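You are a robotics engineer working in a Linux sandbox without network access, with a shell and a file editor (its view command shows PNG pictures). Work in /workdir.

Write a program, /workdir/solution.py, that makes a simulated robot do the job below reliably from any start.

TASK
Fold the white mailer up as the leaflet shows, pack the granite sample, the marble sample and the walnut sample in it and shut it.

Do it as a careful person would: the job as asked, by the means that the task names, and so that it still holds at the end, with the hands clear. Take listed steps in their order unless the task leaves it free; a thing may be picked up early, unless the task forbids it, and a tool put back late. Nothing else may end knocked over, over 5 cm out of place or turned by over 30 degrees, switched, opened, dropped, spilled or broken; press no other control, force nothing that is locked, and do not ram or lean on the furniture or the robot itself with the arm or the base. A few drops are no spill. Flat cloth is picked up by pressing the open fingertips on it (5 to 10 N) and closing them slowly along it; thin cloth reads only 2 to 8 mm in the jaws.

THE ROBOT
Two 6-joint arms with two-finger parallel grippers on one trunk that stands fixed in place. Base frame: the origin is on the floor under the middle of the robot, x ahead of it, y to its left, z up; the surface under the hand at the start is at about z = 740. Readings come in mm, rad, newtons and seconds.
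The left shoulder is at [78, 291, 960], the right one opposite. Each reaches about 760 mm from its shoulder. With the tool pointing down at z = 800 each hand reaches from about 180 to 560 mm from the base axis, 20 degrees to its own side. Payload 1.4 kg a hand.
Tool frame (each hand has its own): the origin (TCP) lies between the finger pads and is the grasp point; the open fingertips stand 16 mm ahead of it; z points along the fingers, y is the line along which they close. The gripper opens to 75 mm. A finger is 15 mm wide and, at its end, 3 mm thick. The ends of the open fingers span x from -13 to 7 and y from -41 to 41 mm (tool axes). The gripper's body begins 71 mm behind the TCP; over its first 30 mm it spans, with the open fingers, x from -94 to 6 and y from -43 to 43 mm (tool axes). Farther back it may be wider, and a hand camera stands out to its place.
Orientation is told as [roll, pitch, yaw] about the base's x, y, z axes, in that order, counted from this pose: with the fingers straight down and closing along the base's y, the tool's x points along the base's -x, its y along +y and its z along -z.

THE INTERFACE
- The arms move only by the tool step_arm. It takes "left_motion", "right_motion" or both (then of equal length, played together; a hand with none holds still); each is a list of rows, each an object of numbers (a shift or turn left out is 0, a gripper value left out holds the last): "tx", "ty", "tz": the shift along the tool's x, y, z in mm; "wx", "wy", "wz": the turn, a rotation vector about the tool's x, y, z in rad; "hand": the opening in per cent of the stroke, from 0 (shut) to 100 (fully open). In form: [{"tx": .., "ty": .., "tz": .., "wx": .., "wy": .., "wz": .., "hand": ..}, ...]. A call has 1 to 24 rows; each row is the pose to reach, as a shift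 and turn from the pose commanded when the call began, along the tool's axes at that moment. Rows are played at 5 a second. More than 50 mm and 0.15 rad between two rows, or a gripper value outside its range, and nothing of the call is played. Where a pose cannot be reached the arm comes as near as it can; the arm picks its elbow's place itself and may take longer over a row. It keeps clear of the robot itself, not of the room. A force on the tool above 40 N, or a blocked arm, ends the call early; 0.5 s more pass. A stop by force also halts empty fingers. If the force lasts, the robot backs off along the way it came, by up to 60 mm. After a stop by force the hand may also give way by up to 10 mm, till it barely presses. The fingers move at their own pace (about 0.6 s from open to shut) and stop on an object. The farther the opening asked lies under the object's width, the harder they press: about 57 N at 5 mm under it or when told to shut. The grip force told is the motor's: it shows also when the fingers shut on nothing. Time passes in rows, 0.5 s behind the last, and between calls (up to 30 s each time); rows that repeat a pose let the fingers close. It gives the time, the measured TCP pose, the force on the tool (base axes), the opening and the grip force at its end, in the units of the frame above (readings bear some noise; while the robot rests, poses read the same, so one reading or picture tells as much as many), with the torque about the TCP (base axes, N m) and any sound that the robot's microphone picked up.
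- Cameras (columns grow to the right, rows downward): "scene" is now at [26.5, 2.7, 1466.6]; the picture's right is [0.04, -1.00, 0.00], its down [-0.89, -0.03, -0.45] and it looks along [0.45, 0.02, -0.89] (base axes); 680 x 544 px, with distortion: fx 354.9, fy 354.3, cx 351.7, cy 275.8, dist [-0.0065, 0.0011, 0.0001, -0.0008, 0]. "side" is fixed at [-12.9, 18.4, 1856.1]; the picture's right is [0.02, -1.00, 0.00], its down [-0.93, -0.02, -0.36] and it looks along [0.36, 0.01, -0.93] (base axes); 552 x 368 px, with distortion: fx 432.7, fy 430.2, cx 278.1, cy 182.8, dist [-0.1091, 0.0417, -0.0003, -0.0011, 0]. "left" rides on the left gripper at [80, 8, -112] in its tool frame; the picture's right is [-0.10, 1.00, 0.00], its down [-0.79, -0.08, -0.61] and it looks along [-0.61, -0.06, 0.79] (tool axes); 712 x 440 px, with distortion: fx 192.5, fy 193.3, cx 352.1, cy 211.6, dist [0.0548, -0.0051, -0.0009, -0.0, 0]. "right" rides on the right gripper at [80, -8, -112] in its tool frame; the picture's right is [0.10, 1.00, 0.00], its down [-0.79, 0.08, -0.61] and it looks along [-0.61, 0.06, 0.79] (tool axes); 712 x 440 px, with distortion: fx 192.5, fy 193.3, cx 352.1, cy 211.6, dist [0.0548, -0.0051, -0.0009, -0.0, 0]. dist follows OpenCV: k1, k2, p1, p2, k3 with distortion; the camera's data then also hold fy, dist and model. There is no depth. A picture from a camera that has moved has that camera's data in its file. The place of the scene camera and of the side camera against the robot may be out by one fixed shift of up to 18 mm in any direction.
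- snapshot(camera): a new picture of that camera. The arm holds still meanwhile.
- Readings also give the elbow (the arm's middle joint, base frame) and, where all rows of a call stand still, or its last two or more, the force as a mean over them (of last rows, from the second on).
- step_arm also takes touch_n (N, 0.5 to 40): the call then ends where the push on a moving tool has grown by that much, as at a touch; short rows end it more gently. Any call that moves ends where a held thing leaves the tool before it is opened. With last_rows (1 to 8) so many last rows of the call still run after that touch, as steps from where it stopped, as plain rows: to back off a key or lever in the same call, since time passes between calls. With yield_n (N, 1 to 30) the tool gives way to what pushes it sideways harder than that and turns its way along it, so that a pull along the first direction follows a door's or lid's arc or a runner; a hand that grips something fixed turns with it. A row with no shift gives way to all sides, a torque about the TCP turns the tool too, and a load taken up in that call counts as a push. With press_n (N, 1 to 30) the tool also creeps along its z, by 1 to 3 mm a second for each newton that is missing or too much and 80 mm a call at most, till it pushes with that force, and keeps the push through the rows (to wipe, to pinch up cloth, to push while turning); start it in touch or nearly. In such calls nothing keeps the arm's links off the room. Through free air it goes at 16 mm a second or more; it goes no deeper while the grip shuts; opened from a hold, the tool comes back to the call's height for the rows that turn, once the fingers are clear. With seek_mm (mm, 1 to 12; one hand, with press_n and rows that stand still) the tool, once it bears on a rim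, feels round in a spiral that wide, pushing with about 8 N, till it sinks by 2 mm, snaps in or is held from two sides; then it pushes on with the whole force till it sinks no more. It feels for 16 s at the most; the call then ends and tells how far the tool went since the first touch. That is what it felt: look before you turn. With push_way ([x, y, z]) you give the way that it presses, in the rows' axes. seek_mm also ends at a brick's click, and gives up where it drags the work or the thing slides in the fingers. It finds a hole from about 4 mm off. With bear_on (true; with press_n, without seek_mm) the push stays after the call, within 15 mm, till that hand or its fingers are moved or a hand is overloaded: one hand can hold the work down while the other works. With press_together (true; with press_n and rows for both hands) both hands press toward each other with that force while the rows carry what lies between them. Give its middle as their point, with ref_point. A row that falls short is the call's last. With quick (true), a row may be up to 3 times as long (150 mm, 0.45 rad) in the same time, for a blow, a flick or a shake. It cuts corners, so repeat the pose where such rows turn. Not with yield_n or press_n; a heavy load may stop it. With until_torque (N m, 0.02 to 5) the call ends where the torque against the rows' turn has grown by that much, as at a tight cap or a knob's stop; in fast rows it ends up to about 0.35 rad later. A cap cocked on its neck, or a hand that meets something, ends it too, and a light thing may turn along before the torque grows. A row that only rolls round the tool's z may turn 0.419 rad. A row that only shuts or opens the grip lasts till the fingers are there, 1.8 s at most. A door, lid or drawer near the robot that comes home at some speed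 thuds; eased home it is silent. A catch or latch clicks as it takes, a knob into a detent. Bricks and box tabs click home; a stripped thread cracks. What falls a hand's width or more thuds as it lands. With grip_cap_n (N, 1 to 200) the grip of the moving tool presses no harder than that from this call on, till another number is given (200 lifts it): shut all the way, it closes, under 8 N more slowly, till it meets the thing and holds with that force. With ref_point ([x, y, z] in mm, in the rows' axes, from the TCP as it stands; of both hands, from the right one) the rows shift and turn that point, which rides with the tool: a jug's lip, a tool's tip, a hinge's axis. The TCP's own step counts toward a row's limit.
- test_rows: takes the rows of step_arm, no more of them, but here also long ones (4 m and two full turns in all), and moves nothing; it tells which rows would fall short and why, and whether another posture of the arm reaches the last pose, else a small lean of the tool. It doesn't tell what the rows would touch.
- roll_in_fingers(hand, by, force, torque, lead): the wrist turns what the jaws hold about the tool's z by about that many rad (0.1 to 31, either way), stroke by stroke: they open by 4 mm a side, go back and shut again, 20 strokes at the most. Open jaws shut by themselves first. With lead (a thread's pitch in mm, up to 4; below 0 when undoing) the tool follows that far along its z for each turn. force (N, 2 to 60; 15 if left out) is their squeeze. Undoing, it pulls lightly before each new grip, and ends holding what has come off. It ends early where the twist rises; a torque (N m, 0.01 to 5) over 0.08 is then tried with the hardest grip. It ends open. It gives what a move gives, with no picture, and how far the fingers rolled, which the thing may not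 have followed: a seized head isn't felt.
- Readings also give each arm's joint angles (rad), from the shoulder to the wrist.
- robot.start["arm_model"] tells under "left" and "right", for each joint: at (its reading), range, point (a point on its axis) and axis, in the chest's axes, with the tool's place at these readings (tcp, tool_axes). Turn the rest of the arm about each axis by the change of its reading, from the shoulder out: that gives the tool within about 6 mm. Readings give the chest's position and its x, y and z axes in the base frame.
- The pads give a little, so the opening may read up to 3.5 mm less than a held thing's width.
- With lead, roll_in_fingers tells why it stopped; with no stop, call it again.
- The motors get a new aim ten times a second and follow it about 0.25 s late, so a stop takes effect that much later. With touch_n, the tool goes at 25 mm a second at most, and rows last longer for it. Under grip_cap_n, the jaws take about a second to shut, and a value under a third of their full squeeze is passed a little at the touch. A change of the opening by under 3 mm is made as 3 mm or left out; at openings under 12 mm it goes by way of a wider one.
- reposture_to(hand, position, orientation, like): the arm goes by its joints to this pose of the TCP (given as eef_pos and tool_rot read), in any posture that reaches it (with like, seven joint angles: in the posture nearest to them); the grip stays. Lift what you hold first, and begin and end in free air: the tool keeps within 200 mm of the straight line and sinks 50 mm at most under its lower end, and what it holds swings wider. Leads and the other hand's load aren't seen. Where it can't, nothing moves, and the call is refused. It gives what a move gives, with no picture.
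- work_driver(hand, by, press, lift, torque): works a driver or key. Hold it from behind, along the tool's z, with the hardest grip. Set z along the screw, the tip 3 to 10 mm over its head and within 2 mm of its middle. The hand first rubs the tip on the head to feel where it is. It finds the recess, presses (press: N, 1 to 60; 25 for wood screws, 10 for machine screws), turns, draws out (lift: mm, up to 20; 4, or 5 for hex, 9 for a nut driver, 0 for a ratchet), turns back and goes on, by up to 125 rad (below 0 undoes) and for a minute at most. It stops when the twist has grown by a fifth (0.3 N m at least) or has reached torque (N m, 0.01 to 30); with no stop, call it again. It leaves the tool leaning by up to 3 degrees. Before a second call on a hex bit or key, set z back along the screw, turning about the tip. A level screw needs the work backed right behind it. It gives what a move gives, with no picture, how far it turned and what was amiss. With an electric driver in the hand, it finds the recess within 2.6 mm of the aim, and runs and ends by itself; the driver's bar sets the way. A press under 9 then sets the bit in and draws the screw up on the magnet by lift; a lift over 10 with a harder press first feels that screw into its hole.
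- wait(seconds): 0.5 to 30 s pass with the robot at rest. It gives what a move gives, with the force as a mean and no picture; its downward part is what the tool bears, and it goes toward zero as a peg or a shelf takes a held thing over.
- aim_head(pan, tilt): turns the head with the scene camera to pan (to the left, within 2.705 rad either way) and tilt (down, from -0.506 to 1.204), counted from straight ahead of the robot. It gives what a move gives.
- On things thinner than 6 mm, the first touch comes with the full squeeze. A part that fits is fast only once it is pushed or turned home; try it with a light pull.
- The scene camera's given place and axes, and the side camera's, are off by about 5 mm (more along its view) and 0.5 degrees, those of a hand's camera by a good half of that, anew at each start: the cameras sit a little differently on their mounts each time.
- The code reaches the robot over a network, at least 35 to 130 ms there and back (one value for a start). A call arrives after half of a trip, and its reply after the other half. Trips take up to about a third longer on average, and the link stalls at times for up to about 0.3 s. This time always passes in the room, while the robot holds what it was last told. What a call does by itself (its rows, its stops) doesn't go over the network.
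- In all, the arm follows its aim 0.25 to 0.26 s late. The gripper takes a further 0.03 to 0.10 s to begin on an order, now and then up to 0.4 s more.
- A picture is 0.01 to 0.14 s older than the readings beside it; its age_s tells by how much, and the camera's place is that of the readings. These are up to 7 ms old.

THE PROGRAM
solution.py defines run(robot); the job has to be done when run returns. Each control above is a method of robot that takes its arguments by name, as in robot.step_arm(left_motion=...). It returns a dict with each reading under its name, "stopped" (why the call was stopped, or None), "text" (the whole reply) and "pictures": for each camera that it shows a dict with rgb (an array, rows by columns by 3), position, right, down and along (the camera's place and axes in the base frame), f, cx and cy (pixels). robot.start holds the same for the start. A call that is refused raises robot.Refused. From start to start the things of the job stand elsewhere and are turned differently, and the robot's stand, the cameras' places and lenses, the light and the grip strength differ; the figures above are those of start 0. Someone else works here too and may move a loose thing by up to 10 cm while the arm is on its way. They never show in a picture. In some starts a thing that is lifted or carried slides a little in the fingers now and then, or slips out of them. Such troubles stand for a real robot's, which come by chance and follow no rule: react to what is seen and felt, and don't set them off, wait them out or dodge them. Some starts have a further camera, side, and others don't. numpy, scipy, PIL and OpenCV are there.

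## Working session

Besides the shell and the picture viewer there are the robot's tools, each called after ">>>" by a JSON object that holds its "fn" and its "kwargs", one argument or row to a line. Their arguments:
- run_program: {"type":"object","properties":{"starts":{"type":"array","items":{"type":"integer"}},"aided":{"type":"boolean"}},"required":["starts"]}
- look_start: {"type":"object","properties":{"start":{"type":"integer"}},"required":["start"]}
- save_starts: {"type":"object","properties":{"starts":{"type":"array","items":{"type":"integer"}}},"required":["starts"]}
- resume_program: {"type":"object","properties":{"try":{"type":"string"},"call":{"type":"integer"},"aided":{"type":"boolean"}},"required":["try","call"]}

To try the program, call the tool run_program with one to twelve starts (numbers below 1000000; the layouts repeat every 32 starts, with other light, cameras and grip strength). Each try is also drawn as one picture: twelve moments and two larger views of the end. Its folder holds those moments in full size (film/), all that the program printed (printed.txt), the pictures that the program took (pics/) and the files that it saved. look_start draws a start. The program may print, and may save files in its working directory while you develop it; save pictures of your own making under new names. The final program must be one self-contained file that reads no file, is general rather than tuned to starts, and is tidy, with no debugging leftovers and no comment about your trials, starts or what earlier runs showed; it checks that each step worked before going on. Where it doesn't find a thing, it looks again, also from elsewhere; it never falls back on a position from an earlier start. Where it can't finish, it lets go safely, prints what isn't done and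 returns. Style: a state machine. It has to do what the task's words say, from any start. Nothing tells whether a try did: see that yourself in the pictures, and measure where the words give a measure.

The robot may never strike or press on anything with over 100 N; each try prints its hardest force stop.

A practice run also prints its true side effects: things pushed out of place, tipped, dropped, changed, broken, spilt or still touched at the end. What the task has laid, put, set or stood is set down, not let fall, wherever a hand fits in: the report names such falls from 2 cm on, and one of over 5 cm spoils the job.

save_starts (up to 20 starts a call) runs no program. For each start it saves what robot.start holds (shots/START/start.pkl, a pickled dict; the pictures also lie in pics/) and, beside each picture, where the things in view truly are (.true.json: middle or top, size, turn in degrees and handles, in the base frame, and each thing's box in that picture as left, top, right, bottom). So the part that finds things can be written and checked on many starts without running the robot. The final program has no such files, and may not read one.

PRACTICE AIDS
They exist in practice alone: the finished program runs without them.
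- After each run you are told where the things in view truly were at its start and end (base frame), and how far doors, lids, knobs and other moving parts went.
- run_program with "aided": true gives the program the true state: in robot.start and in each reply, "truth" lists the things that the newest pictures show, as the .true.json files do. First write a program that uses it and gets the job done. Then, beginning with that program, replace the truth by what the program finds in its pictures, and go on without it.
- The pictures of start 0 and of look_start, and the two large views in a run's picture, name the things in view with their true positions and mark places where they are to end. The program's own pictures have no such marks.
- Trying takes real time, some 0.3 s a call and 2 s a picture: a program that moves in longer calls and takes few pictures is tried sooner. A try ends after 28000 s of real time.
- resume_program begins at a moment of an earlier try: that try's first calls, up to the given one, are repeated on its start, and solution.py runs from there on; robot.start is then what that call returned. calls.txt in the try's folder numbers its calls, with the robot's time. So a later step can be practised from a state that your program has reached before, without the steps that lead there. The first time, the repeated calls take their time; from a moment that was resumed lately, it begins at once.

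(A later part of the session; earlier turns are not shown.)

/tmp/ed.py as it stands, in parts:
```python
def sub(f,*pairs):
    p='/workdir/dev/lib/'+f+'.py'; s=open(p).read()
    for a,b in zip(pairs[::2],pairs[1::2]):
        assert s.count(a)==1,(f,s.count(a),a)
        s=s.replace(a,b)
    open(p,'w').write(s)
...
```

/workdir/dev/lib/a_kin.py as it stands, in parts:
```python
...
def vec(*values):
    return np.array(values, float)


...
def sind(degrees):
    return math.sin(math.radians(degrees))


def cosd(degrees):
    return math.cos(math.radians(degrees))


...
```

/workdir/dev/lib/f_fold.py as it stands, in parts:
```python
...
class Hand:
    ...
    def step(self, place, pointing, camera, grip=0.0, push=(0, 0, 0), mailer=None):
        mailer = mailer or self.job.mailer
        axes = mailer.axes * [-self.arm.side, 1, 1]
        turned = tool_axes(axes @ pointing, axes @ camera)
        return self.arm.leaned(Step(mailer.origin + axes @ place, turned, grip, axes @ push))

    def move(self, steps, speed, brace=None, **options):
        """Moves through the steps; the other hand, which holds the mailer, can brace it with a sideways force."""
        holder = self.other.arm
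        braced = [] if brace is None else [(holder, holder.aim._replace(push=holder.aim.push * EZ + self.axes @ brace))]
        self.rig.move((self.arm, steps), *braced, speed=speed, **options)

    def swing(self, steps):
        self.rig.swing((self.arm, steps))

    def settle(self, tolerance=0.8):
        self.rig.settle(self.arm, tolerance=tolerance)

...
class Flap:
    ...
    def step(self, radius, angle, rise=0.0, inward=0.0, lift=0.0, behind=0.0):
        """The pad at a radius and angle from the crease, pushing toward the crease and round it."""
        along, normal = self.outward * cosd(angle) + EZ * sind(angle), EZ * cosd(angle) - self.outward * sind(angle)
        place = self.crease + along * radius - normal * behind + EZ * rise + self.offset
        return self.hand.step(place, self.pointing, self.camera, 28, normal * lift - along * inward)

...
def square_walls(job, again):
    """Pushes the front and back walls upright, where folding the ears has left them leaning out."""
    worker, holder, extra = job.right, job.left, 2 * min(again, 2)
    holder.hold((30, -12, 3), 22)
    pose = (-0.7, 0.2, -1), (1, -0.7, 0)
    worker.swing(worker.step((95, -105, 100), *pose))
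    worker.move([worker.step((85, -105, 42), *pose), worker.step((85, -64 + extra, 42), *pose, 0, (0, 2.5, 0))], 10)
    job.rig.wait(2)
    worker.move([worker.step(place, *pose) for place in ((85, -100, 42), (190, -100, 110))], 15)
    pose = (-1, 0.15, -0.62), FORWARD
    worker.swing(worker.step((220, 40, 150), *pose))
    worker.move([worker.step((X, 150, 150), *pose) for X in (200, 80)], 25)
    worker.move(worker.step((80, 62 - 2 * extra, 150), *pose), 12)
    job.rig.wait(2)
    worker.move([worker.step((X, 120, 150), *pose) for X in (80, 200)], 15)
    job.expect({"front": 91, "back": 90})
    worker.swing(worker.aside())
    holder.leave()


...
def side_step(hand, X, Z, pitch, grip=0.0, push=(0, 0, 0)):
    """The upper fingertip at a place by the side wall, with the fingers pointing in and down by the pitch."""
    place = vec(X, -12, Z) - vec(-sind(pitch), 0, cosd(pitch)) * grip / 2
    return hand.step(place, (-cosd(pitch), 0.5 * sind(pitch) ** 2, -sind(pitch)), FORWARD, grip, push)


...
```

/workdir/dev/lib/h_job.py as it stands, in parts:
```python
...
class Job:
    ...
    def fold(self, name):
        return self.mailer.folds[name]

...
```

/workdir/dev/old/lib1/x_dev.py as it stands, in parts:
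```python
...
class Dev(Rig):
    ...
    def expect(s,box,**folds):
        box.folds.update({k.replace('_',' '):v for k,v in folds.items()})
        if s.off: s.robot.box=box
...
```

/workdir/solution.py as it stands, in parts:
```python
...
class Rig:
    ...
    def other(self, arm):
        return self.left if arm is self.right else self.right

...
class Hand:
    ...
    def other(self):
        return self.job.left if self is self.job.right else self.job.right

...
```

```bash
cd /workdir/dev; cat lib/h_job.py; cat ed.py; cat mk.sh
```

```text
# ---------------------------------------------------------------- the job

# Poses (place, pointing, camera, in a hand's axes) like those of the work, from which the arms are calibrated.
CALIBRATION_POSES = [
    ((235, -50, 130), (-0.3, 0.15, -1), (1, -0.7, 0)), ((70, -15, 80), HOLDING, OUTWARD),
    ((240, -10, 65), (-0.19, 0, -1), FORWARD), ((70, 130, 80), (-0.3, 0.3, -1), (1, -0.7, 0)),
    ((175, 100, 70), (-0.9, 0.05, -0.44), FORWARD), ((105, -12, 70), (0, 0.5, -1), FORWARD),
    ((160, -40, 65), *ear_pose(15)), ((50, 18, 70), (-0.55, 0, -1), FORWARD),
    ((200, 10, 100), (-0.87, 0.4, -0.58), (-0.5, -0.87, 0)), ((80, -115, 65), (-0.3, 0.25, -1), OUTWARD),
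]


class Job:
    """What is known of the bench, the mailer and the samples, and the looks that keep it up to date."""

    def __init__(self, robot):
        self.rig, self.calibration = Rig(robot), Calibration()
        self.left, self.right = self.hands = [Hand(self, arm) for arm in self.rig.arms]
        self.station = Mailer(382, -10, -90)
        self.mailer = self.bench = None
        self.samples, self.packed, self.vain = {}, {}, {kind: [] for kind in SAMPLES}
        self.tries, self.clicks, self.finished = Counter(), Counter(), set()

    def fold(self, name):
        return self.mailer.folds[name]

    def expect(self, folds):
        self.mailer.folds.update(folds)

    def missing(self):
        return [kind for kind in SAMPLES if kind not in self.samples and kind not in self.packed]

    def in_place(self, tolerance):
        """The mailer is near its station, or is not to be dragged any more."""
        return self.mailer.distance_from(self.station) < tolerance or self.fold("lid") > 25

    def stand_back(self):
        self.rig.swing(*[(hand.arm, hand.aside()) for hand in self.hands])

    def stand_wide(self):
        self.rig.swing(*[(arm, Step(vec(215, 430 * arm.side, 915), tool_axes(-EZ, (-1, 0.3 * arm.side, 0))))
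                         for arm in self.rig.arms])

    def pictures(self, arms):
        return [self.rig.picture()] + [self.rig.picture(arm) for arm in arms]

    def look(self, doubts, arms=None):
        """Measures the mailer's place and folds; searches for it if it is not where it was."""
        pictures = self.pictures(self.rig.arms if arms is None else arms)
        locked = {name for hand in self.hands if self.clicks[hand.end + "side"] > 1 for name in locked_folds(hand.end)}
        doubts = [(low, high) for low, high in doubts if locked.isdisjoint(low)]
        self.expect(dict.fromkeys(locked, 90))
        seen = self.mailer.changed()
        best = track(pictures, seen, doubts), seen
        if best[0] < 0.7:
            turns = np.arange(-180, 180, 4) if self.fold("front") < 45 else np.arange(-72, 73, 4)
            for seen in search_mailer(pictures[0], self.mailer, self.mailer.pose[2] + turns)[:4]:
                best = max(best, (track(pictures, seen, doubts), seen), key=lambda pair: pair[0])
        if best[0] < 0.5:
            raise Trouble("the mailer is not seen")
        self.mailer = best[1]
        for hand in self.hands:
            if side_done(self, hand.end):
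                self.expect(locked_folds(hand.end))

    def review(self, doubts):
        """Looks at what has come of a step, and again from farther off if the mailer is not made out."""
        try:
            if self.fold("lid") > 25:
                self.rig.swing(*[(hand.arm, hand.abreast()) for hand in self.hands])
            self.look(doubts, None if "calibrate" in self.finished else [])
        except Trouble:
            self.stand_wide()
            self.look(doubts, [])
            self.stand_back()
        if self.bench:
            self.station = choose_station(self.bench, flat=self.fold("front") < 45)

    def confirm(self, *arms):
        """Checks that the mailer is still where the hands are making for."""
        seen = self.mailer.changed()
        share = track(self.pictures(arms), seen, [])
        if share < 0.5 or seen.distance_from(self.mailer) > 8:
            raise Trouble("the mailer has moved")
        if arms:
            self.mailer.pose = seen.pose

    def survey(self, again):
        """Finds the flat blank."""
        self.stand_wide()
        self.rig.take(self.rig.robot.aim_head(pan=(0.0, 0.15, -0.15)[again % 3], tilt=1.1))
        picture = self.rig.picture()
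        for blank in search_mailer(picture, self.station, range(-180, 180, 4))[:4]:
            if track([picture], blank, []) > 0.6:
                self.mailer = Mailer(*blank.pose)
                return

    def map_bench(self, again):
        self.stand_wide()
        self.look([], [])
        self.bench = Bench(self.rig.picture(), self.mailer)

    def calibrate(self, count):
        blank, before = Mailer(*self.mailer.pose), len(self.calibration.sightings)
        poses = CALIBRATION_POSES[:count]
        self.calibration.add(self.rig.picture(), blank)
        for pair in zip(poses, poses[1:] + poses[:1]):
            self.rig.swing(*[(hand.arm, hand.step(*pose, mailer=Mailer(382, -10, -90)))
                             for hand, pose in zip(self.hands, pair)])
            for arm in self.rig.arms:
                self.calibration.add(self.rig.picture(arm), blank)
        self.stand_back()
        seen = blank.changed()
        still = track([self.rig.picture()], seen, []) > 0.6 and seen.distance_from(blank) < 5
        if not still or len(self.calibration.sightings) < before + count:
            self.calibration.forget(blank)
            raise Trouble("the blank was not seen well enough")
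        self.mailer = seen

    def find_samples(self, again):
        """Looks for the missing samples from one place after another."""
        for stand in (self.stand_wide, self.stand_back)[::-1 if again % 2 else 1]:
            stand()
            pictures, slack = self.pictures(self.rig.arms), min(0.015 * again, 0.1)
            for kind in self.missing():
                sample = search_sample(pictures, self.mailer, self.bench, kind, slack, self.vain[kind])
                if sample and (np.abs(self.mailer.local(sample.p)[:2]) < (100, 60)).all():
                    self.packed[kind] = self.mailer.local(sample.p) + 3 * EZ
                elif sample:
                    self.samples[kind] = sample
            if not self.missing():
                break
        self.stand_back()

    def withdraw(self, arm):
        """Sets down what a hand holds, draws it back along its fingers, and brings it up and out to its side."""
        rig, middle = self.rig, self.station.pose[1]
        if rig.carrying and 39 < arm.gap < 48 and arm.aim.grip == 0:
            with suppress(Trouble):
                rig.move((arm, lifted(arm.aim, TABLE + 5 - arm.aim.p[2])), speed=5, touch_n=10)
        now = arm.pose()._replace(grip=min(arm.gap + (10 if rig.carrying or arm.gap < 3 else 40), 75))
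        back = now.p - 40 * now.R[:, 2]
        up = vec(*back[:2], max(back[2], TABLE + 100))
        out = vec(up[0], middle + arm.side * max(arm.side * (up[1] - middle), 220), up[2])
        for place in (now.p, now.p, back, up, out):
            with suppress(Trouble):
                rig.move((arm, arm.leaned(now._replace(p=place))), speed=15, grip_cap_n=200)
        rig.anchor(arm)

    def let_go(self):
        """Frees both hands, the one that holds the mailer down last, and stands back."""
        for _ in range(3):
            for hand in sorted(self.hands, key=lambda hand: hand.pinned is not None):
                if hand.other.pinned:
                    with suppress(Trouble):
                        hand.other.press(10)
                self.withdraw(hand.arm)
                hand.pinned = None
            self.rig.carrying = False
            with suppress(Trouble):
                return self.stand_back()
        raise Trouble("the hands are not free")


# ---------------------------------------------------------------- the state machine

# A state: its action (job, earlier tries), whether its goal holds (job, degrees of slack), the folds that have to be
# measured after it, and how often it may be tried.
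State = namedtuple("State", "act holds doubts tries", defaults=((), 5))


def folded(job, slack, wanted):
    return all(job.fold(name) >= angle - slack for name, angle in wanted.items())


def ears_begun(job):
    return any(job.fold(name) > 45 for name in NAMES if "ear" in name)


def ears_of(wall, low, high):
    return [doubt(f"{end} {wall} ear", low, high) for end in ("left", "right")]


def ears_state(end):
    ears = f"{end} front ear", f"{end} back ear"
    return State(lambda job, again: fold_ears(getattr(job, end), again),
                 lambda job, slack: folded(job, slack, dict.fromkeys(ears, EAR_WANTED)) or side_done(job, end + " ")
                 or side_curled(job, end + " "),
                 [doubt("front", 65, 110), doubt("back", 65, 100)] + [doubt(ear, -60, 120) for ear in ears])


def side_state(end):
    shapes = ((0, 0, 0), (90, 90, 90)), ((0, 0, 0), (12, 115, 48)), ((45, 40, 10), (45, 80, 70))
    doubts = [(side_folds(end + " ", *low), side_folds(end + " ", *high)) for low, high in shapes]
    return State(lambda job, again: roll_side(getattr(job, end), again), lambda job, slack: side_done(job, end + " "),
                 doubts + [doubt(name, 0, 100) for name in side_folds(end + " ", 0, 0, 0)])


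def packing_state(kind):
    return State(lambda job, again: pack_sample(job, kind, again), lambda job, slack: kind in job.packed, tries=8)


def wing_state(end):
    return State(lambda job, again: fold_wing(getattr(job, end), again),
                 lambda job, slack: folded(job, slack, {end + " wing": 89}) or job.fold("lid") > 75,
                 [doubt("lid", -20, 10), doubt(end + " wing", -10, 115)])


STATES = {
    "survey": State(Job.survey, lambda job, slack: job.mailer is not None),
    "calibrate": State(lambda job, again: job.calibrate(6), lambda job, slack: "calibrate" in job.finished),
    "map bench": State(Job.map_bench, lambda job, slack: job.bench is not None),
    "find samples": State(Job.find_samples, lambda job, slack: not job.missing(), tries=12),
    "clear bench": State(clear_bench, lambda job, slack: slack > 18 or side_done(job, "right ")
                         or not samples_in_the_way(job), tries=12),
    "bring mailer": State(move_mailer, lambda job, slack: job.in_place(45), tries=12),
    "place mailer": State(move_mailer, lambda job, slack: job.in_place((11 if job.fold("front") < 45 else 20) + slack),
                          tries=12),
    "refine calibration": State(lambda job, again: job.calibrate(10),
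                                lambda job, slack: "refine calibration" in job.finished),
    "front wall": State(fold_front_wall, lambda job, slack: folded(job, slack, {"front": 88}) or ears_begun(job),
                        [doubt("front", 0, 110)] + ears_of("front", -75, 10)),
    "lift lid": State(lift_lid, lambda job, slack: job.fold("back") > 25,
                      [doubt("back", 0, 70), doubt("right wing", 0, 60)]),
    "back wall": State(fold_back_wall, lambda job, slack: folded(job, slack, {"back": 87}) or ears_begun(job),
                       [doubt("back", 40, 105)] + ears_of("back", -75, 10)),
    "left ears": ears_state("left"),
    "right ears": ears_state("right"),
    "square walls": State(square_walls, lambda job, slack: side_done(job, "left ")
                          or "square walls" in job.finished and folded(job, slack, {"front": 87, "back": 87}),
                          [doubt("front", 70, 105), doubt("back", 70, 100)]),
    "left side": side_state("left"),
    "flatten wing": State(flatten_wing, lambda job, slack: job.fold("right wing") < 12 + slack
                          or side_done(job, "right "), [doubt("right wing", -25, 50)]),
    "right side": side_state("right"),
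    **{"pack " + kind: packing_state(kind) for kind in SAMPLES},
    "tuck flap": State(fold_tuck_flap, lambda job, slack: folded(job, slack, {"tuck": 55}),
                       [doubt("lid", -20, 10), doubt("tuck", -10, 90)]),
    "left wing": wing_state("left"),
    "right wing": wing_state("right"),
    "shut lid": State(shut_lid, lambda job, slack: job.fold("lid") > 78, [doubt("lid", -10, 92)]),
    "press lid": State(press_lid, lambda job, slack: folded(job, slack, {"lid": 88}), [doubt("lid", 30, 92)]),
}


def next_state(job, last):
    """The first state whose goal does not hold. Goals are eased for states that are past or often tried."""
    order = list(STATES)
    for name, state in STATES.items():
        slack = 2 * max(job.tries[name] - 1, 0) + 3 * (order.index(name) < order.index(last))
        if not state.holds(job, slack):
            return name
    return None


def perform(job, name):
    """Carries out a state's action, lets go if it goes wrong, and looks at what came of it."""
    state, errors = STATES[name], (Trouble, job.rig.robot.Refused)
    job.tries[name] += 1
    job.rig.clicks = job.clicks[name]
    try:
        state.act(job, job.tries[name] - 1)
        job.finished.add(name)
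    except errors as trouble:
        print(f"{name}: {trouble}")
        job.let_go()
    job.clicks[name] = job.rig.clicks
    job.rig.anchor(*[arm for arm in job.rig.arms if arm.adrift])
    if job.mailer:
        job.review(state.doubts)


def run(robot):
    job, name = Job(robot), "survey"
    try:
        while name and job.tries[name] < STATES[name].tries:
            perform(job, name)
            name = next_state(job, name)
    except (Trouble, robot.Refused) as trouble:
        print(f"{name}: {trouble}")
    if name:
        print("Not done:", ", ".join(list(STATES)[list(STATES).index(name):]))
def sub(f,*pairs):
    p='/workdir/dev/lib/'+f+'.py'; s=open(p).read()
    for a,b in zip(pairs[::2],pairs[1::2]):
        assert s.count(a)==1,(f,s.count(a),a)
        s=s.replace(a,b)
    open(p,'w').write(s)
def between(f,a,b,new):
    p='/workdir/dev/lib/'+f+'.py'; s=open(p).read(); i=s.index(a); j=s.index(b,i) if b else len(s); open(p,'w').write(s[:i]+new+s[j:])
#!/bin/bash
# mk.sh [extra files]: dev build; mk.sh final: the final program
cd /workdir/dev
if [ "$1" = final ]; then cat lib/[a-w]_*.py > ../solution.py; else cat lib/[a-w]_*.py lib/x_dev.py "$@" > ../solution.py; fi
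python3 -m py_compile ../solution.py
```

```bash
cd /workdir/dev; python3 - <<'E'
exec(open('/workdir/dev/ed.py').read())
sub('f_fold','worker.move(worker.step((80, 62 - 2 * extra, 150), *pose), 12)','worker.move(worker.step((80, 72 - 2 * extra, 150), *pose), 12)',
 '''    job.expect({"front": 91, "back": 90})''','''    job.expect({"front": 91, "back": 89})''')
sub('h_job','{"front": 87, "back": 87}),','{"front": 87, "back": 85}),')
E
cat lib/x_dev.py; cat res.py; cat /tmp/pk.py; cat sl.py; grep -n ">>>" ../runs/086_start67/log.txt | sed -n 1,30p
```

```text
import base64, sys, pickle, time, zlib, traceback
np.set_printoptions(precision=1,suppress=True,linewidth=200)
TN={'front wall':'front','back wall':'back','lid':'lid','tuck flap':'tuck'}
for e in('left ','right '): TN.update({e+'front ear':e+'front ear',e+'back ear':e+'back ear',e+'outer wall':e+'outer',e+'wall top':e+'top',e+'inner wall':e+'inner',e+'lid wing':e+'wing'})
def short(n): return ''.join(w[0] for w in n.split()) if ' ' in n else n
RESUME=None; STOP=None; PICS=[]; SAVES={}; D=type('D',(),dict(n=0,truth={},job=None,clock=0,t0=time.time()))
def say(*a):
    with open('log.txt','a') as f: print(f'[{D.n}]',*a,file=f)
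class Proxy:
    def __init__(s,r,start): s.r=r; s.start=start; s.Refused=r.Refused
    def __getattr__(s,k):
        def call(**kw):
            D.n+=1; r=getattr(s.r,k)(**kw); D.clock=r.get('clock',D.clock)
            if k=='snapshot': D.truth.update({t['name']:t for t in r.get('truth') or []})
            else:
                extra=[l for l in r['text'].split('\n') if l.strip() and (':' not in l or not l.startswith(('left_','right_','left joints','right joints','clock','chest','head','stops so')))]
                if extra: say('   !',k,str(extra)[:230])
                TRACE.append((D.n,k,{x:r.get(x) for x in r if x.startswith(('left_','right_'))},[(a.aim,a.trim) for a in D.job.rig.arms]))
                if MARGIN and k=='step_arm': margin(s.r,r)
                if PEEK and D.n>=PEEK[0] and k=='step_arm': peek(r)
            return r
        return call
TRACE=[]; PEEK=None; MARGIN=False; LOW={}
def margin(robot,r):
    rig=D.job.rig; rig.take(r); a,b=rig.arms; d=b.read[0]-a.read[0]
    if np.linalg.norm(d)>300: return
    f=sys._getframe(); where=''
    while f:
        if f.f_code.co_name not in('margin','call','play','move','swing','<listcomp>','settle') and not where: where=f'{f.f_code.co_name}:{f.f_lineno}'
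        f=f.f_back
    D.n+=1; t=robot.test_rows(left_motion=[dict(zip(('tx','ty','tz'),map(float,a.read[1].T@vec(0,-k,0)))) for k in range(3,25,3)])['text']
    m=re.search(r'row (\d+)[^;]*other arm',t)
    if m: say('   MARGIN',where,3*int(m[1])-3)
def peek(r):
    job=D.job; job.rig.take(r); D.truth={}; f=sys._getframe(); where=''
    while f:
        if f.f_code.co_name not in('peek','call','play','move','swing','<listcomp>') and not where: where=f'{f.f_code.co_name}:{f.f_lineno}'
        f=f.f_back
    for c in PEEK[1]: job.rig.picture(getattr(job.rig,c,None))
    h=getattr(job,PEEK[2]); T={TN[k[13:]]:t['now'] for k,t in D.truth.items() if k[13:] in TN}; c=D.truth.get('white mailer')
    say('     ',where,h.place,(h.arm.force@h.axes).round().astype(int),f'g{h.arm.gap:.0f}',*[f'{short(k)}={v:.0f}' for k,v in T.items() if short(k) in PEEK[3].split()],c['centre'][:2]+[c['yaw']] if c else '')
def plain(v):
    if isinstance(v,Mailer): return ('M',v.pose.tolist(),{k:float(x) for k,x in v.folds.items()})
    if isinstance(v,Step): return ('St',[plain(x) for x in v])
    if isinstance(v,Sample): return ('Sa',v.p.tolist(),float(v.yaw))
    if isinstance(v,np.ndarray): return ('A',v.tolist())
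    if isinstance(v,dict): return {k:plain(x) for k,x in v.items()}
    if isinstance(v,(list,tuple)): return ('L',[plain(x) for x in v])
    return v.item() if isinstance(v,np.generic) else v
def rich(v):
    if isinstance(v,dict): return {k:rich(x) for k,x in v.items()}
    if not isinstance(v,tuple): return v
    return {'M':lambda:Mailer(*v[1],v[2]),'St':lambda:Step(*map(rich,v[1])),'Sa':lambda:Sample(vec(*v[1]),v[2]),'A':lambda:np.array(v[1]),'L':lambda:[rich(x) for x in v[1]]}[v[0]]()
def state_of(job,bench=True):
    r=job.rig
    return plain(dict(mailer=job.mailer,station=job.station,samples=job.samples,packed=job.packed,clicks=dict(job.clicks),tries=dict(job.tries),finished=list(job.finished),head=r.head_terms,
        reply={k:v for k,v in r.reply.items() if k not in('pictures','truth')},arms=[dict(terms=a.terms,trim=a.trim,command=a.command,aim=a.aim) for a in r.arms],
        bench=(job.bench.front,np.minimum(job.bench.distances,250).astype(np.uint8).tobytes()) if job.bench and bench else None))
def restore(job,s):
    for k in('mailer','station','samples','packed'): setattr(job,k,s[k])
    job.clicks=Counter({k+'side'*k.endswith(' '):v for k,v in s.get('clicks',{}).items()}); job.tries=Counter(s['tries']); job.finished=set(s['finished']); job.rig.head_terms[:]=s['head']; job.rig.take(s['reply'])
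    for a,d in zip(job.rig.arms,s['arms']): a.terms[:]=d['terms']; a.trim=d['trim']; a.command=tuple(d['command']); a.aim=d['aim']
    if s['bench']: job.bench=Bench.__new__(Bench); job.bench.front=s['bench'][0]; job.bench.distances=np.frombuffer(s['bench'][1],np.uint8).reshape(len(MAP_X),-1).astype(np.float32)
def _picture(self,arm=None):
    cam=arm.name if arm else 'scene'; c=self.robot.snapshot(camera=cam)['pictures'][cam]; d=dict(c)
    d['png']=cv2.imencode('.jpg',d.pop('rgb')[:,:,::-1],[cv2.IMWRITE_JPEG_QUALITY,96,cv2.IMWRITE_JPEG_SAMPLING_FACTOR,cv2.IMWRITE_JPEG_SAMPLING_FACTOR_444])[1]
    PICS.append(dict(cam=cam,pic=d,n=D.n,state=state_of(D.job,False),truth=dict(D.truth))); return Picture(c,self,arm)
def report(job):
    m=job.mailer
    if m is None: return ''
    T={TN[k[13:]]:t['now'] for k,t in D.truth.items() if k[13:] in TN and 'now' in t}; c=D.truth.get('white mailer')
    s=f"{m.pose}"+(f"/{vec(*c['centre'][:2],c['yaw'])}" if c else '')
    for k,v in m.folds.items():
        t=T.get(k,v)
        if max(abs(v),abs(t))>3 and not(k.split()[-1] in('outer','top','inner','ear') and abs(v-90)<3.5 and abs(t-90)<3.5): s+=f' {short(k)}={v:.0f}'+(f'/{t:.0f}' if k in T else '')
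    return s
def samples_text(job):
    s=''
    for k in SAMPLES:
        t=D.truth.get(k+' sample'); e=job.samples.get(k)
        s+=f' {k[:3]}='+(f'{vec(*e.p[:2],e.yaw).round()}' if e else f'in{job.packed[k][:2].round()}' if k in job.packed else '?')+(f"/{vec(*t['centre'],(t['yaw']+90)%180).round()}" if t else '')
    return s
def save():
    pickle.dump(dict(pics=PICS,saves=SAVES,trace=[plain(t) for t in TRACE]),open('log.pkl','wb'))
def instrument():
    global perform,track,locate_sample
    Rig.picture=_picture; _perform,_track,_locate,_let=perform,track,locate_sample,Job.let_go
    def perform(job,name):
        SAVES[D.n]=name,state_of(job)
        if name==STOP: raise Trouble('STOP')
        say('>>>',name,job.tries[name] or '',f't={D.clock:.0f} real={time.time()-D.t0:.0f}')
        try: _perform(job,name)
        finally: save()
        say('   =',report(job),samples_text(job) if name.split()[0] in('find','clear','pack') else '')
    def track(pictures,mailer,doubts):
        old=mailer.changed(); share=_track(pictures,mailer,doubts); d=mailer.distance_from(old)
        if share<.8 or d>3: say(f'   track {len(pictures)} share {share:.2f} moved {d:.1f}',mailer.pose)
        return share
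    def locate_sample(pictures,mailer,kind,near,reach=30):
        s,sure=_locate(pictures,mailer,kind,near,reach); t=D.truth.get(kind+' sample')
        if reach!=30: say('   locate',kind,vec(*s.p[:2],s.yaw),f'{sure:.2f}',vec(*t['centre'],(t['yaw']+90)%180) if t else '')
        return s,sure
    def let_go(job):
        say('   TROUBLE',traceback.format_exc().strip().split('\n')[-1],[l.split(', in ')[-1]+l.split(',')[1][5:] for l in traceback.format_exc().split('\n') if ', in ' in l][2:5]); _let(job)
    Job.let_go=let_go
def run(robot):
    instrument(); name='survey'; s=None
    if RESUME: D.n,name,s=pickle.loads(zlib.decompress(base64.b64decode(RESUME))); s=rich(s)
    job=D.job=Job(Proxy(robot,s['reply'] if s else robot.start))
    if s: restore(job,s)
    try:
        if 'begin' in globals(): name=begin(job,name)
        while name and job.tries[name]<STATES[name].tries:
            perform(job,name); name=next_state(job,name)
    except (Trouble,robot.Refused) as t: say('END',t)
    except Exception: say(traceback.format_exc())
    SAVES[D.n]=name,state_of(job); save(); say('FINISHED' if not name else 'STOPPED at '+name,f't={D.clock:.0f} real={time.time()-D.t0:.0f}'); print('end',name,dict(job.tries-Counter(list(STATES))))
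# res.py RUNDIR CALL [STOPSTATE] [extra.py]: dev build that resumes there
import sys,pickle,zlib,base64,os,glob
d=glob.glob(f'/workdir/runs/{sys.argv[1]}*')[0]; n=int(sys.argv[2]); name,s=pickle.load(open(d+'/log.pkl','rb'))['saves'][n]
open('/tmp/res_.py','w').write(f"RESUME={base64.b64encode(zlib.compress(pickle.dumps((n,name,s))))!r}\nSTOP={(sys.argv[3] if len(sys.argv)>3 else None)!r}\n")
os.system('/workdir/dev/mk.sh /tmp/res_.py '+' '.join(sys.argv[4:])); print(os.path.basename(d),n,name)
import sys,re
for l in sys.stdin:
    if re.search(r'File|\^|^    |^$',l): continue
    d=dict(re.findall(r'(\w+)=(-?\d+)',l))
    print(re.sub(r'\s+',' ',re.split(r' \w+=',l)[0])[:110],*[k+'='+d[k] for k in 'lo lt li lw back lid front'.split() if k in d],(re.findall(r'\[[-\d., ]+\]$',l.strip()) or [''])[0])
# sl.py RUN: short summary of dev logs
import sys,glob,re
for d in sorted(glob.glob(f'/workdir/runs/{sys.argv[1]}_*'),key=lambda d:int(d.split('start')[1])):
    try: L=open(d+'/log.txt').read().split('\n')
    except OSError: print(d,'no log'); continue
    out=[]
    for l in L:
        m=re.match(r'\[(\d+)\] >>> (.*?) (\d*) t=',l)
        if m and m[3]: out.append(f'{m[2]}#{m[3]}@{m[1]}')
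        elif 'TROUBLE' in l: out.append('T'+re.sub(r'\s+TROUBLE.*?(Trouble|Refused):','',l.split(" ['")[0])[:75]+str(re.findall(r"'(\w+ \d+)'",l)[:2]).replace("'",''))
        elif 'heard' in l: out.append(l.split(']')[0]+']'+re.search(r"heard: ([^']*)",l)[1])
        elif re.search('END|FINISHED|STOPPED|Error',l): out.append(l[:90])
    print(d.split('_')[1],'|',' | '.join(out)[:int(sys.argv[2]) if len(sys.argv)>2 else 900])
1:[0] >>> survey  t=0 real=0
4:[4] >>> calibrate  t=6 real=12
6:[29] >>> map bench  t=40 real=49
13:[35] >>> find samples  t=44 real=59
15:[43] >>> clear bench  t=54 real=76
20:[61] >>> clear bench 1 t=73 real=94
25:[82] >>> clear bench 2 t=101 real=115
30:[101] >>> bring mailer  t=122 real=134
33:[115] >>> refine calibration  t=151 real=166
35:[152] >>> front wall  t=197 real=216
37:[202] >>> lift lid  t=283 real=356
39:[250] >>> back wall  t=379 real=484
41:[274] >>> left ears  t=439 real=553
43:[305] >>> right ears  t=518 real=647
45:[336] >>> square walls  t=598 real=747
47:[359] >>> left side  t=650 real=812
52:[418] >>> square walls 1 t=758 real=977
54:[441] >>> left side 1 t=815 real=1031
57:[486] >>> square walls 2 t=892 real=1150
59:[509] >>> left side 2 t=950 real=1215
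62:[548] >>> square walls 3 t=1023 real=1328
64:[570] >>> left side 3 t=1080 real=1390
67:[614] >>> square walls 4 t=1158 real=1492
69:[636] >>> left side 4 t=1215 real=1542
```

```bash
cd /workdir/dev; python3 sl.py 086 100000 | grep -E "^==|square|left ears|right ears|left side" | cut -c1-220 | head -70
```

```text
start67 | clear bench#1@61 | clear bench#2@82 | square walls#1@418 | left side#1@441 | square walls#2@486 | left side#2@509 | square walls#3@548 | left side#3@570 | square walls#4@614 | left side#4@636 | [679] STOPPED at
start79 | bring mailer#1@78 | bring mailer#2@98 | square walls#1@428 | left side#1@450 | square walls#2@495 | left side#2@518 | square walls#3@560 | left side#3@582 | square walls#4@625 | left side#4@648 | [694] STOPPED 
```

```bash
cd /workdir/dev; for d in ../runs/08[56]_*; do echo -n "$(basename $d): "; awk '/>>> square walls  t/{print prev; getline; while($0 !~ /  = /) getline; print; exit} /  = /{prev=$0}' $d/log.txt | grep -oE " (front|back|lid)=[-0-9/]+" | tr -d '\n'; echo; done
cat > /tmp/x1.py <<'E'
def raise_curled_side(worker):
    def under(angle, radius=54, force=4.0, pitch=None, grip=75, rise=0):
        pitch = pitch or np.interp(angle, [25, 50], [26, 35])
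        X, Z = 108.3 + radius * cosd(angle) + 3 * sind(angle), max(radius * sind(angle) - 3 * cosd(angle), 3) + rise
        return side_step(worker, X - grip * sind(pitch), Z + grip * cosd(pitch), pitch, grip,
                         force * vec(-sind(angle), 0, cosd(angle)))
    global PEEK
    start = np.clip(worker.job.fold(worker.end + "outer") - 12, 0, 60)
    worker.swing(under(0, 105, 0, rise=60))
    worker.move([under(0, 100, 0, rise=4), under(start, 75, 0)], 12)
    worker.settle()
    worker.move([under(start, 56, 0)] + [under(angle) for angle in range(15, 91, 15) if angle > start], 5)
    PEEK=(0,['scene','right'],'left','lo lt li lw back lid front')
    worker.move(under(90), 5)
E
grep -n "def side_step" -A4 lib/f_fold.py; sed -n 1,137p lib/b_rig.py
```

```text
085_start35:  front=80/82 back=80/80 front=92/81 back=91/81
085_start42:  front=82/82 back=79/82 front=93/82 back=92/80
085_start51:  front=82/82 back=79/81 front=92/82 back=90/79 lid=4/1
085_start64:  front=77/81 back=79/80 front=93/77 back=91/80
085_start65:  front=83/83 back=78/80 front=91/84 back=90/79 lid=4/1
085_start69:  front=82/83 back=78/80 front=91/82 back=90/79 lid=4/1
085_start71:  front=83/83 back=79/80 front=92/84 back=91/78
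085_start75:  front=81/82 back=80/81 front=92/82 back=92/80
085_start77:  front=81/82 back=81/81 front=91/82 back=92/80
085_start81:  front=80/82 back=79/83 front=92/81 back=91/81 lid=3/1
086_start66:  front=83/82 back=78/81 front=92/83 back=93/80
086_start67:  front=80/82 back=78/80 front=92/82 back=91/79 lid=3/1
086_start68:  front=80/83 back=80/81 front=93/80 back=92/80
086_start70:  front=82/82 back=79/81 front=92/82 back=92/80
086_start71:  front=81/82 back=79/80 front=92/82 back=93/79
086_start72:  front=80/80 back=78/81 front=91/81 back=91/79
086_start73:  front=83/82 back=77/80 front=92/82 back=91/79
086_start74:  front=84/82 back=78/81 front=93/84 back=91/79
086_start79:  front=82/82 back=78/82 front=92/83 back=90/79 lid=5/1
086_start96:  front=83/82 back=80/82 front=92/83 back=91/80 lid=3/1
390:def side_step(hand, X, Z, pitch, grip=0.0, push=(0, 0, 0)):
391-    """The upper fingertip at a place by the side wall, with the fingers pointing in and down by the pitch."""
392-    place = vec(X, -12, Z) - vec(-sind(pitch), 0, cosd(pitch)) * grip / 2
393-    return hand.step(place, (-cosd(pitch), 0.5 * sind(pitch) ** 2, -sind(pitch)), FORWARD, grip, push)
394-


# ---------------------------------------------------------------- motion

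class Trouble(Exception):
    """A step of the job did not work."""


class Rig:
    """Both arms, moved through true fingertip poses."""

    def __init__(self, robot):
        self.robot = robot
        self.carrying, self.clicks = False, 0
        self.head_terms = np.zeros(6)
        self.left, self.right = self.arms = Arm("left"), Arm("right")
        self.take(robot.start)
        for arm in self.arms:
            arm.resync()
            arm.adrift = False

    def take(self, reply):
        self.reply = reply
        for arm in self.arms:
            arm.take(reply)

    def other(self, arm):
        return self.left if arm is self.right else self.right

    def move(self, *jobs, speed=25.0, **options):
        """Moves arms along straight lines through their steps, at so many mm a row. False if it was stopped."""
        plans = []
        for arm, way in jobs:
            at, steps = arm.aim, []
            for step in way if isinstance(way, list) else [way]:
                count = max(np.linalg.norm(step.p - at.p) / speed, np.linalg.norm(rotvec(at.R.T @ step.R)) / 0.11,
                            np.linalg.norm(step.push - at.push) / 5, 1)
                count = math.ceil(count - 1e-6)
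                steps += [blend(at, step, i / count) for i in range(1, count + 1)]
                at = step
            plans.append((arm, [(step, arm.solve(step._replace(p=step.p + arm.trim))) for step in steps]))
        return self.play(plans, options)

    def swing(self, *jobs):
        """Moves arms by their joints through free air, each through its steps."""
        plans = []
        for arm, way in jobs:
            arm.trim = np.zeros(3)
            at, rows = inverse(arm.side, *arm.command), []
            at = arm.joints if at is None else at
            for step in way if isinstance(way, list) else [way]:
                q = arm.solve(step)
                if q is None:
                    raise Trouble(f"the {arm.name} hand can't reach {step.p.round()}")
                count = math.ceil(max(np.abs(q - at)[:3].sum() / 0.1, np.abs(q - at).sum() / 0.2, 1))
                rows += [(step, kept_clear(arm.side, at + (q - at) * i / count)) for i in range(1, count)] + [(step, q)]
                at = q
            plans.append((arm, rows))
        return self.play(plans, {})

    def play(self, plans, options, patience=15):
        """Plays rows of (step, joint angles), going on after card has slid off a finger or jolted the resting hand."""
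        plans = [(arm, self.spaced(arm, rows)) for arm, rows in plans]
        length = max(len(rows) for _, rows in plans)
        holding = [(arm, arm.aim) for arm in self.arms if arm not in dict(plans)]
        plans = [(arm, rows + rows[-1:] * (length - len(rows))) for arm, rows in plans]
        for first in range(0, length, 24):
            motion = {}
            for arm, rows in plans:
                p0, R0 = arm.command
                motion[arm.name + "_motion"] = [
                    dict(zip(("tx", "ty", "tz", "wx", "wy", "wz", "hand"),
                             map(float, (*R0.T @ (p - p0), *rotvec(R0.T @ R), np.clip(step.grip / 0.75, 0, 100)))))
                    for step, p, R in rows[first:first + 24]]
            self.take(self.robot.step_arm(**motion, **options))
            self.clicks += "".join(re.findall("heard:.*", self.reply["text"])).count("click")
            halted = self.reply["stopped"] or "short" in self.reply["text"]
            for arm, rows in plans:
                step, p, R = rows[first:first + 24][-1]
                arm.aim, arm.command = step, (p, R)
            for arm in self.arms if self.reply["stopped"] else dict(plans) if halted else ():
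                arm.resync()
            jolts = [arm.name + r" hand\): the force" for arm, aim in holding if aim.push.any()]
            lost = re.search(r"row (\d+).*(" + "|".join(["held thing left"] + jolts) + ")", self.reply["text"])
            if lost and patience > 0 and not self.carrying:
                if holding:
                    self.move(*holding, speed=4)
                done = min(first + int(lost[1]), length - 1)
                return self.play([(arm, [(step, inverse(arm.side, p, R)) for step, p, R in rows[done:]])
                                  for arm, rows in plans], options, patience - (5 if "force" in lost[2] else 1))
            if halted and "touch_n" in options and self.reply["stopped"]:
                return False
            if halted:
                raise Trouble("a move ended early: " + str(self.reply["stopped"] or "out of reach"))
        return True

    @staticmethod
    def spaced(arm, rows):
        """TCP poses for the rows' joint angles, with more rows put in where one would be too long."""
        out, at = [], Step(*arm.command)
        for step, q in rows:
            if joint_room(q) < 0.004:
                raise Trouble(f"the {arm.name} hand can't reach {step.p.round()}")
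            to = Step(*forward(arm.side, q)[:2])
            count = math.ceil(max(np.linalg.norm(to.p - at.p) / 45, np.linalg.norm(rotvec(at.R.T @ to.R)) / 0.14, 0.5))
            out += [(step, *blend(at, to, i / count)[:2]) for i in range(1, count + 1)]
            at = to
        return out

    def settle(self, *arms, tolerance=0.8, limit=8, **pressing):
        """Takes out what the soft joints leave of the way: in free air, or along a top that is pressed on."""
        for _ in range(3):
            errors = [(arm, (arm.aim.p - arm.pose().p) * [1, 1, not pressing]) for arm in arms]
            errors = [(arm, error) for arm, error in errors if np.linalg.norm(error) > tolerance]
            if not errors:
                return
            for arm, error in errors:
                trim = np.clip(arm.trim + 0.9 * error, -limit, limit)
                if joint_room(arm.solve(arm.aim._replace(p=arm.aim.p + trim))) > 0.01:
                    arm.trim = trim
            self.move(*[(arm, arm.aim) for arm in arms], **pressing)

    def anchor(self, *arms):
        """Makes the commanded poses known again, in free air."""
        for arm in arms:
            place, angles, joints = (self.reply[arm.name + key] for key in ("_eef_pos", "_tool_rot", "_joint angles"))
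            arm.resync()
            with suppress(self.robot.Refused):
                self.take(self.robot.reposture_to(hand=arm.name, position=place, orientation=angles, like=joints))
                arm.adrift = False

    def picture(self, arm=None):
        camera = arm.name if arm else "scene"
        return Picture(self.robot.snapshot(camera=camera)["pictures"][camera], self, arm)

    def wait(self, seconds):
        self.take(self.robot.wait(seconds=seconds))
```

```bash
cd /workdir/dev; python3 /tmp/pk.py < ../runs/089*/log.txt | head -50; sed -n 1,60p lib/c_box.py
```

```text
[441] >>> left side 1 
[454] _move:2354 [135.5 -13. 64.5] [1 0 1] g75 lo=52 lt=34 li=72 lw=6 back=91 front=92 [383.0, -27.0, -90.0]
[457] _move:2354 [122.6 -15. 75.6] [ 1 5 -3] g75 lo=52 lt=34 li=72 lw=6 back=91 front=92 [383.0, -27.0, -90.0]
[460] _move:2354 [111. -14.5 82.1] [ 1 3 -3] g75 lo=65 lt=34 li=72 lw=6 back=91 front=92 [383.0, -27.0, -90.0]
[463] _move:2354 [ 99.8 -14.7 86.1] [ 1 -1 -1] g75 lo=76 lt=34 li=72 lw=6 back=90 front=92 [383.0, -27.0, -90.0]
[466] _move:2354 [ 87. -15. 87.] [ 1 -1 0] g75 lo=89 lt=34 li=72 lw=6 back=90 front=92 [383.0, -27.0, -90.0]
[469] _move:2354 [ 79.1 -12.7 76.8] [ 0 5 -3] g69 lo=90 lt=34 li=72 lw=6 back=90 front=92 [383.0, -27.0, -90.0]
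[472] _move:2354 [ 77.9 -12.5 65.4] [ 4 -2 3] g62 lo=90 lt=34 li=72 lw=6 back=90 front=92 [383.0, -27.0, -90.0]
[475] _move:2354 [ 85.1 -11.9 54.9] [ 5 -4 2] g60 lo=82 lt=35 li=76 lw=6 back=90 front=92 [383.0, -27.0, -90.0]
[478] _move:2354 [ 88.8 -13.4 47.3] [-1 1 2] g56 lo=81 lt=36 li=90 lw=6 back=90 front=92 [383.0, -27.0, -90.0]
[481] _move:2354 [ 90.6 -11.7 42.5] [-2 -1 5] g56 lo=82 lt=29 li=99 lw=6 back=90 front=92 [383.0, -27.0, -90.0]
[484] _move:2354 [ 91.6 -13. 30.6] [-3 2 0] g42 lo=87 lt=44 li=100 lw=6 back=90 front=92 [383.0, -27.0, -90.0]
[487] _move:2354 [ 93.9 -12.4 24.4] [-4 3 0] g31 lo=88 lt=50 li=105 lw=6 back=90 front=91 [383.0, -27.0, -90.0]
[490] _move:2355 [ 94.1 -12.4 24. ] [-1 0 1] g31 lo=88 lt=50 li=105 lw=6 back=90 front=91 [383.0, -27.0, -90.0]
[493] _move:2355 [ 91.8 -11.6 11.1] [1 0 1] g35 lo=88 lt=49 li=105 lw=6 back=90 front=91 [383.0, -26.0, -90.0]
[496] settle:379 [ 92.1 -11.5 10.2] [0 1 1] g35 lo=88 lt=49 li=105 lw=6 back=90 front=91 [383.0, -26.0, -90.0]
[499] _move:2355 [103.3 -14.1 9.6] [-2 2 -2] g13 lo=90 lt=55 li=121 lw=6 back=89 front=91 [381.0, -26.0, -90.0]
[502] _move:2355 [107. -14.7 9.6] [ 0 -1 0] g9 lo=90 lt=58 li=121 back=89 front=91 [379.0, -24.0, -90.0]
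[505] _move:2355 [107.1 -14.6 9.7] [-1 0 0] g9 lo=90 lt=59 li=121 back=89 front=91 [379.0, -24.0, -90.0]
[508] _move:2355 [112.9 -15.7 4.7] [-1 -2 2] g16 lo=90 lt=60 li=120 back=89 front=91 [379.0, -23.0, -90.0]
[511] _move:2355 [103.1 -13.8 9.7] [-1 1 -3] g16 lo=90 lt=56 li=116 back=89 front=91 [379.0, -23.0, -90.0]
[514] _move:2355 [106. -14.4 9.6] [-2 3 -2] g8 lo=90 lt=59 li=121 back=89 front=91 [379.0, -23.0, -90.0]
[517] _move:2355 [106. -14.4 9.6] [-1 3 -2] g8 lo=90 lt=59 li=121 back=89 front=91 [379.0, -23.0, -90.0]
[520] _move:2355 [115.3 -16.6 4. ] [-5 1 3] g17 lo=90 lt=60 li=119 back=89 front=91 [379.0, -23.0, -90.0]
[523] _move:2355 [105.2 -13.1 10.5] [-3 2 -2] g14 lo=90 lt=56 li=119 back=89 front=91 [379.0, -23.0, -90.0]
[526] _move:2355 [107.2 -13.6 10.5] [ 0 -2 0] g8 lo=90 lt=59 li=121 back=89 front=91 [379.0, -23.0, -90.0]
[529] _move:2355 [107.2 -13.6 10.5] [0 0 0] g8 lo=90 lt=59 li=121 back=89 front=91 [379.0, -23.0, -90.0]
[532] _move:2355 [112.2 -14.1 4.7] [-2 1 2] g16 lo=90 lt=59 li=120 back=89 front=91 [379.0, -23.0, -90.0]
[535] _move:2355 [103.4 -13.2 9.4] [-1 2 -2] g16 lo=90 lt=56 li=117 back=89 front=91 [379.0, -23.0, -90.0]
[538] _move:2355 [106.6 -13.6 9.8] [-2 3 -2] g8 lo=90 lt=58 li=121 back=89 front=91 [379.0, -23.0, -90.0]
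[541] _move:2355 [106.6 -13.6 9.8] [ 0 3 -2] g8 lo=90 lt=59 li=121 back=89 front=91 [379.0, -23.0, -90.0]
[544] _move:2355 [114.9 -15.4 4. ] [0 0 3] g17 lo=90 lt=60 li=120 back=89 front=91 [379.0, -22.0, -89.0]
[547] _move:2355 [104.6 -13.4 11. ] [-4 3 -2] g17 lo=90 lt=56 li=117 back=89 front=91 [379.0, -22.0, -89.0]
[550] _move:2355 [104. -13. 76.6] [ 1 -1 1] g0 lo=51 lt=34 li=76 lw=6 front=91 [379.0, -22.0, -89.0]
[553] settle:379 [104.9 -12.3 75.9] [ 1 -1 0] g0 lo=51 lt=34 li=77 lw=6 front=91 [379.0, -22.0, -89.0]
[556] settle:379 [105.7 -12. 76.5] [-2 1 0] g0 lo=51 lt=34 li=77 lw=6 front=91 [379.0, -22.0, -89.0]
[559] settle:379 [104.8 -12.2 77. ] [ 0 -1 -1] g0 lo=51 lt=34 li=76 lw=6 front=91 [379.0, -22.0, -89.0]
[562] _move:2355 [104.5 -11.5 100.3] [ 0 1 -2] g0 lo=50 lt=34 li=73 lw=6 front=91 [379.0, -22.0, -89.0]
[565] roll_side:1457 [229.5 -54.9 130.7] [-2 3 0] g0 lt=34 li=73 back=89 lid=1 front=91 [379.0, -22.0, -89.0]
[565] Traceback (most recent call last):  
RuntimeError  
[565] STOPPED at left side 


# ---------------------------------------------------------------- the mailer

# The mailer's own axes: X along the front wall to the right, Y toward the lid, Z up; the origin is under the floor's
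# middle. A panel is (parent, a point of its crease, the way it extends from there, its outline), all of the flat blank.
def mirrored(points, sx=-1, sy=1):
    return [(x * sx, y * sy) for x, y in points]


def both_halves(half):
    return half + mirrored(half)[::-1]


EAR = [(105, 63.5), (108, 63.5), (160, 65), (163.7, 69), (163.7, 106.8), (138.7, 120.6), (105, 123)]
WING = [(97, 127.4), (100.1, 127.6), (114.5, 132.2), (129.2, 144.4), (142, 161.3), (152, 178.4), (152.1, 219.1),
        (97, 238.4)]
PANELS = {
    "floor": (None, (0, 0), (0, 1), both_halves([(108.3, -61.5), (108.3, 61.5)])),
    "front": ("floor", (0, -61.5), (0, -1),
              both_halves([(105, -61.5), (105, -124.7), (10, -124.8), (7, -118), (2, -115)])),
    "back": ("floor", (0, 61.5), (0, 1), both_halves([(105, 61.5), (105, 124.5)])),
    "lid": ("back", (0, 124.5), (0, 1), both_halves([(98.5, 124.5), (98.5, 244.3)])),
    "tuck": ("lid", (0, 244.3), (0, 1), both_halves([(93, 244.3), (93, 284.8), (86.7, 295.7), (75.5, 301.9)])),
}
for sx, end in ((-1, "left "), (1, "right ")):
    PANELS.update({
        end + "front ear": ("front", (105 * sx, 0), (sx, 0), mirrored(EAR, sx, -1)),
        end + "back ear": ("back", (105 * sx, 0), (sx, 0), mirrored(EAR, sx)),
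        end + "wing": ("lid", (97 * sx, 0), (sx, 0), mirrored(WING, sx)),
        end + "outer": ("floor", (108.3 * sx, 0), (sx, 0),
                        mirrored([(108.3, -62), (171.3, -63), (171.3, 63), (108.3, 62)], sx)),
        end + "top": (end + "outer", (171.3 * sx, 0), (sx, 0),
                      mirrored([(171.3, -61), (178, -59.1), (178, 59.1), (171.3, 61)], sx)),
        end + "inner": (end + "top", (178 * sx, 0), (sx, 0),
                        mirrored([(178, -59.1), (241.3, -56), (241.3, 56), (178, 59.1)], sx)),
    })


NAMES = list(PANELS)
CREASES = np.array([(*PANELS[name][1], 1.5) for name in NAMES])
CREASE_AXES = np.array([(PANELS[name][2][1], -PANELS[name][2][0], 0.0) for name in NAMES])


def rides_on(name, other):
    return name is not None and (name == other or rides_on(PANELS[name][0], other))


RIDES_ON = np.array([[rides_on(name, other) for other in NAMES] for name in NAMES])
PANEL_MAP = np.full((900, 1000), -1, np.int32)
for index, name in enumerate(NAMES):
    corners = np.round((np.array(PANELS[name][3]) + [250, 135]) * 2).astype(np.int32)
    cv2.fillPoly(PANEL_MAP, [corners], index)


def panel_at(flat):
    """The index of the panel at points of the flat blank, or -1."""
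    cells = np.clip((flat[..., :2] + [250, 135]) * 2 + 0.5, 0, [999, 899]).astype(int)
    return PANEL_MAP[cells[..., 1], cells[..., 0]]
```

```bash
cd /workdir/dev; cat > /tmp/x1.py <<'E'
_raise_flat_side=raise_flat_side
def raise_flat_side(worker):
    global PEEK
    _mv=worker.move
    def mv(steps,speed,*a,**k):
        global PEEK
        if speed in (9,6) : PEEK=(0,['scene',worker.other.arm.name],worker.arm.name,'lo lt li lw ro rt ri rw back lid front')
        try: _mv(steps,speed,*a,**k)
        finally: PEEK=None
    worker.move=mv
    try: _raise_flat_side(worker)
    finally: del worker.move
E
./mk.sh /tmp/x1.py && grep -n "72 - 2 \* extra" ../solution.py
```

```text
1342:    worker.move(worker.step((80, 72 - 2 * extra, 150), *pose), 12)
```

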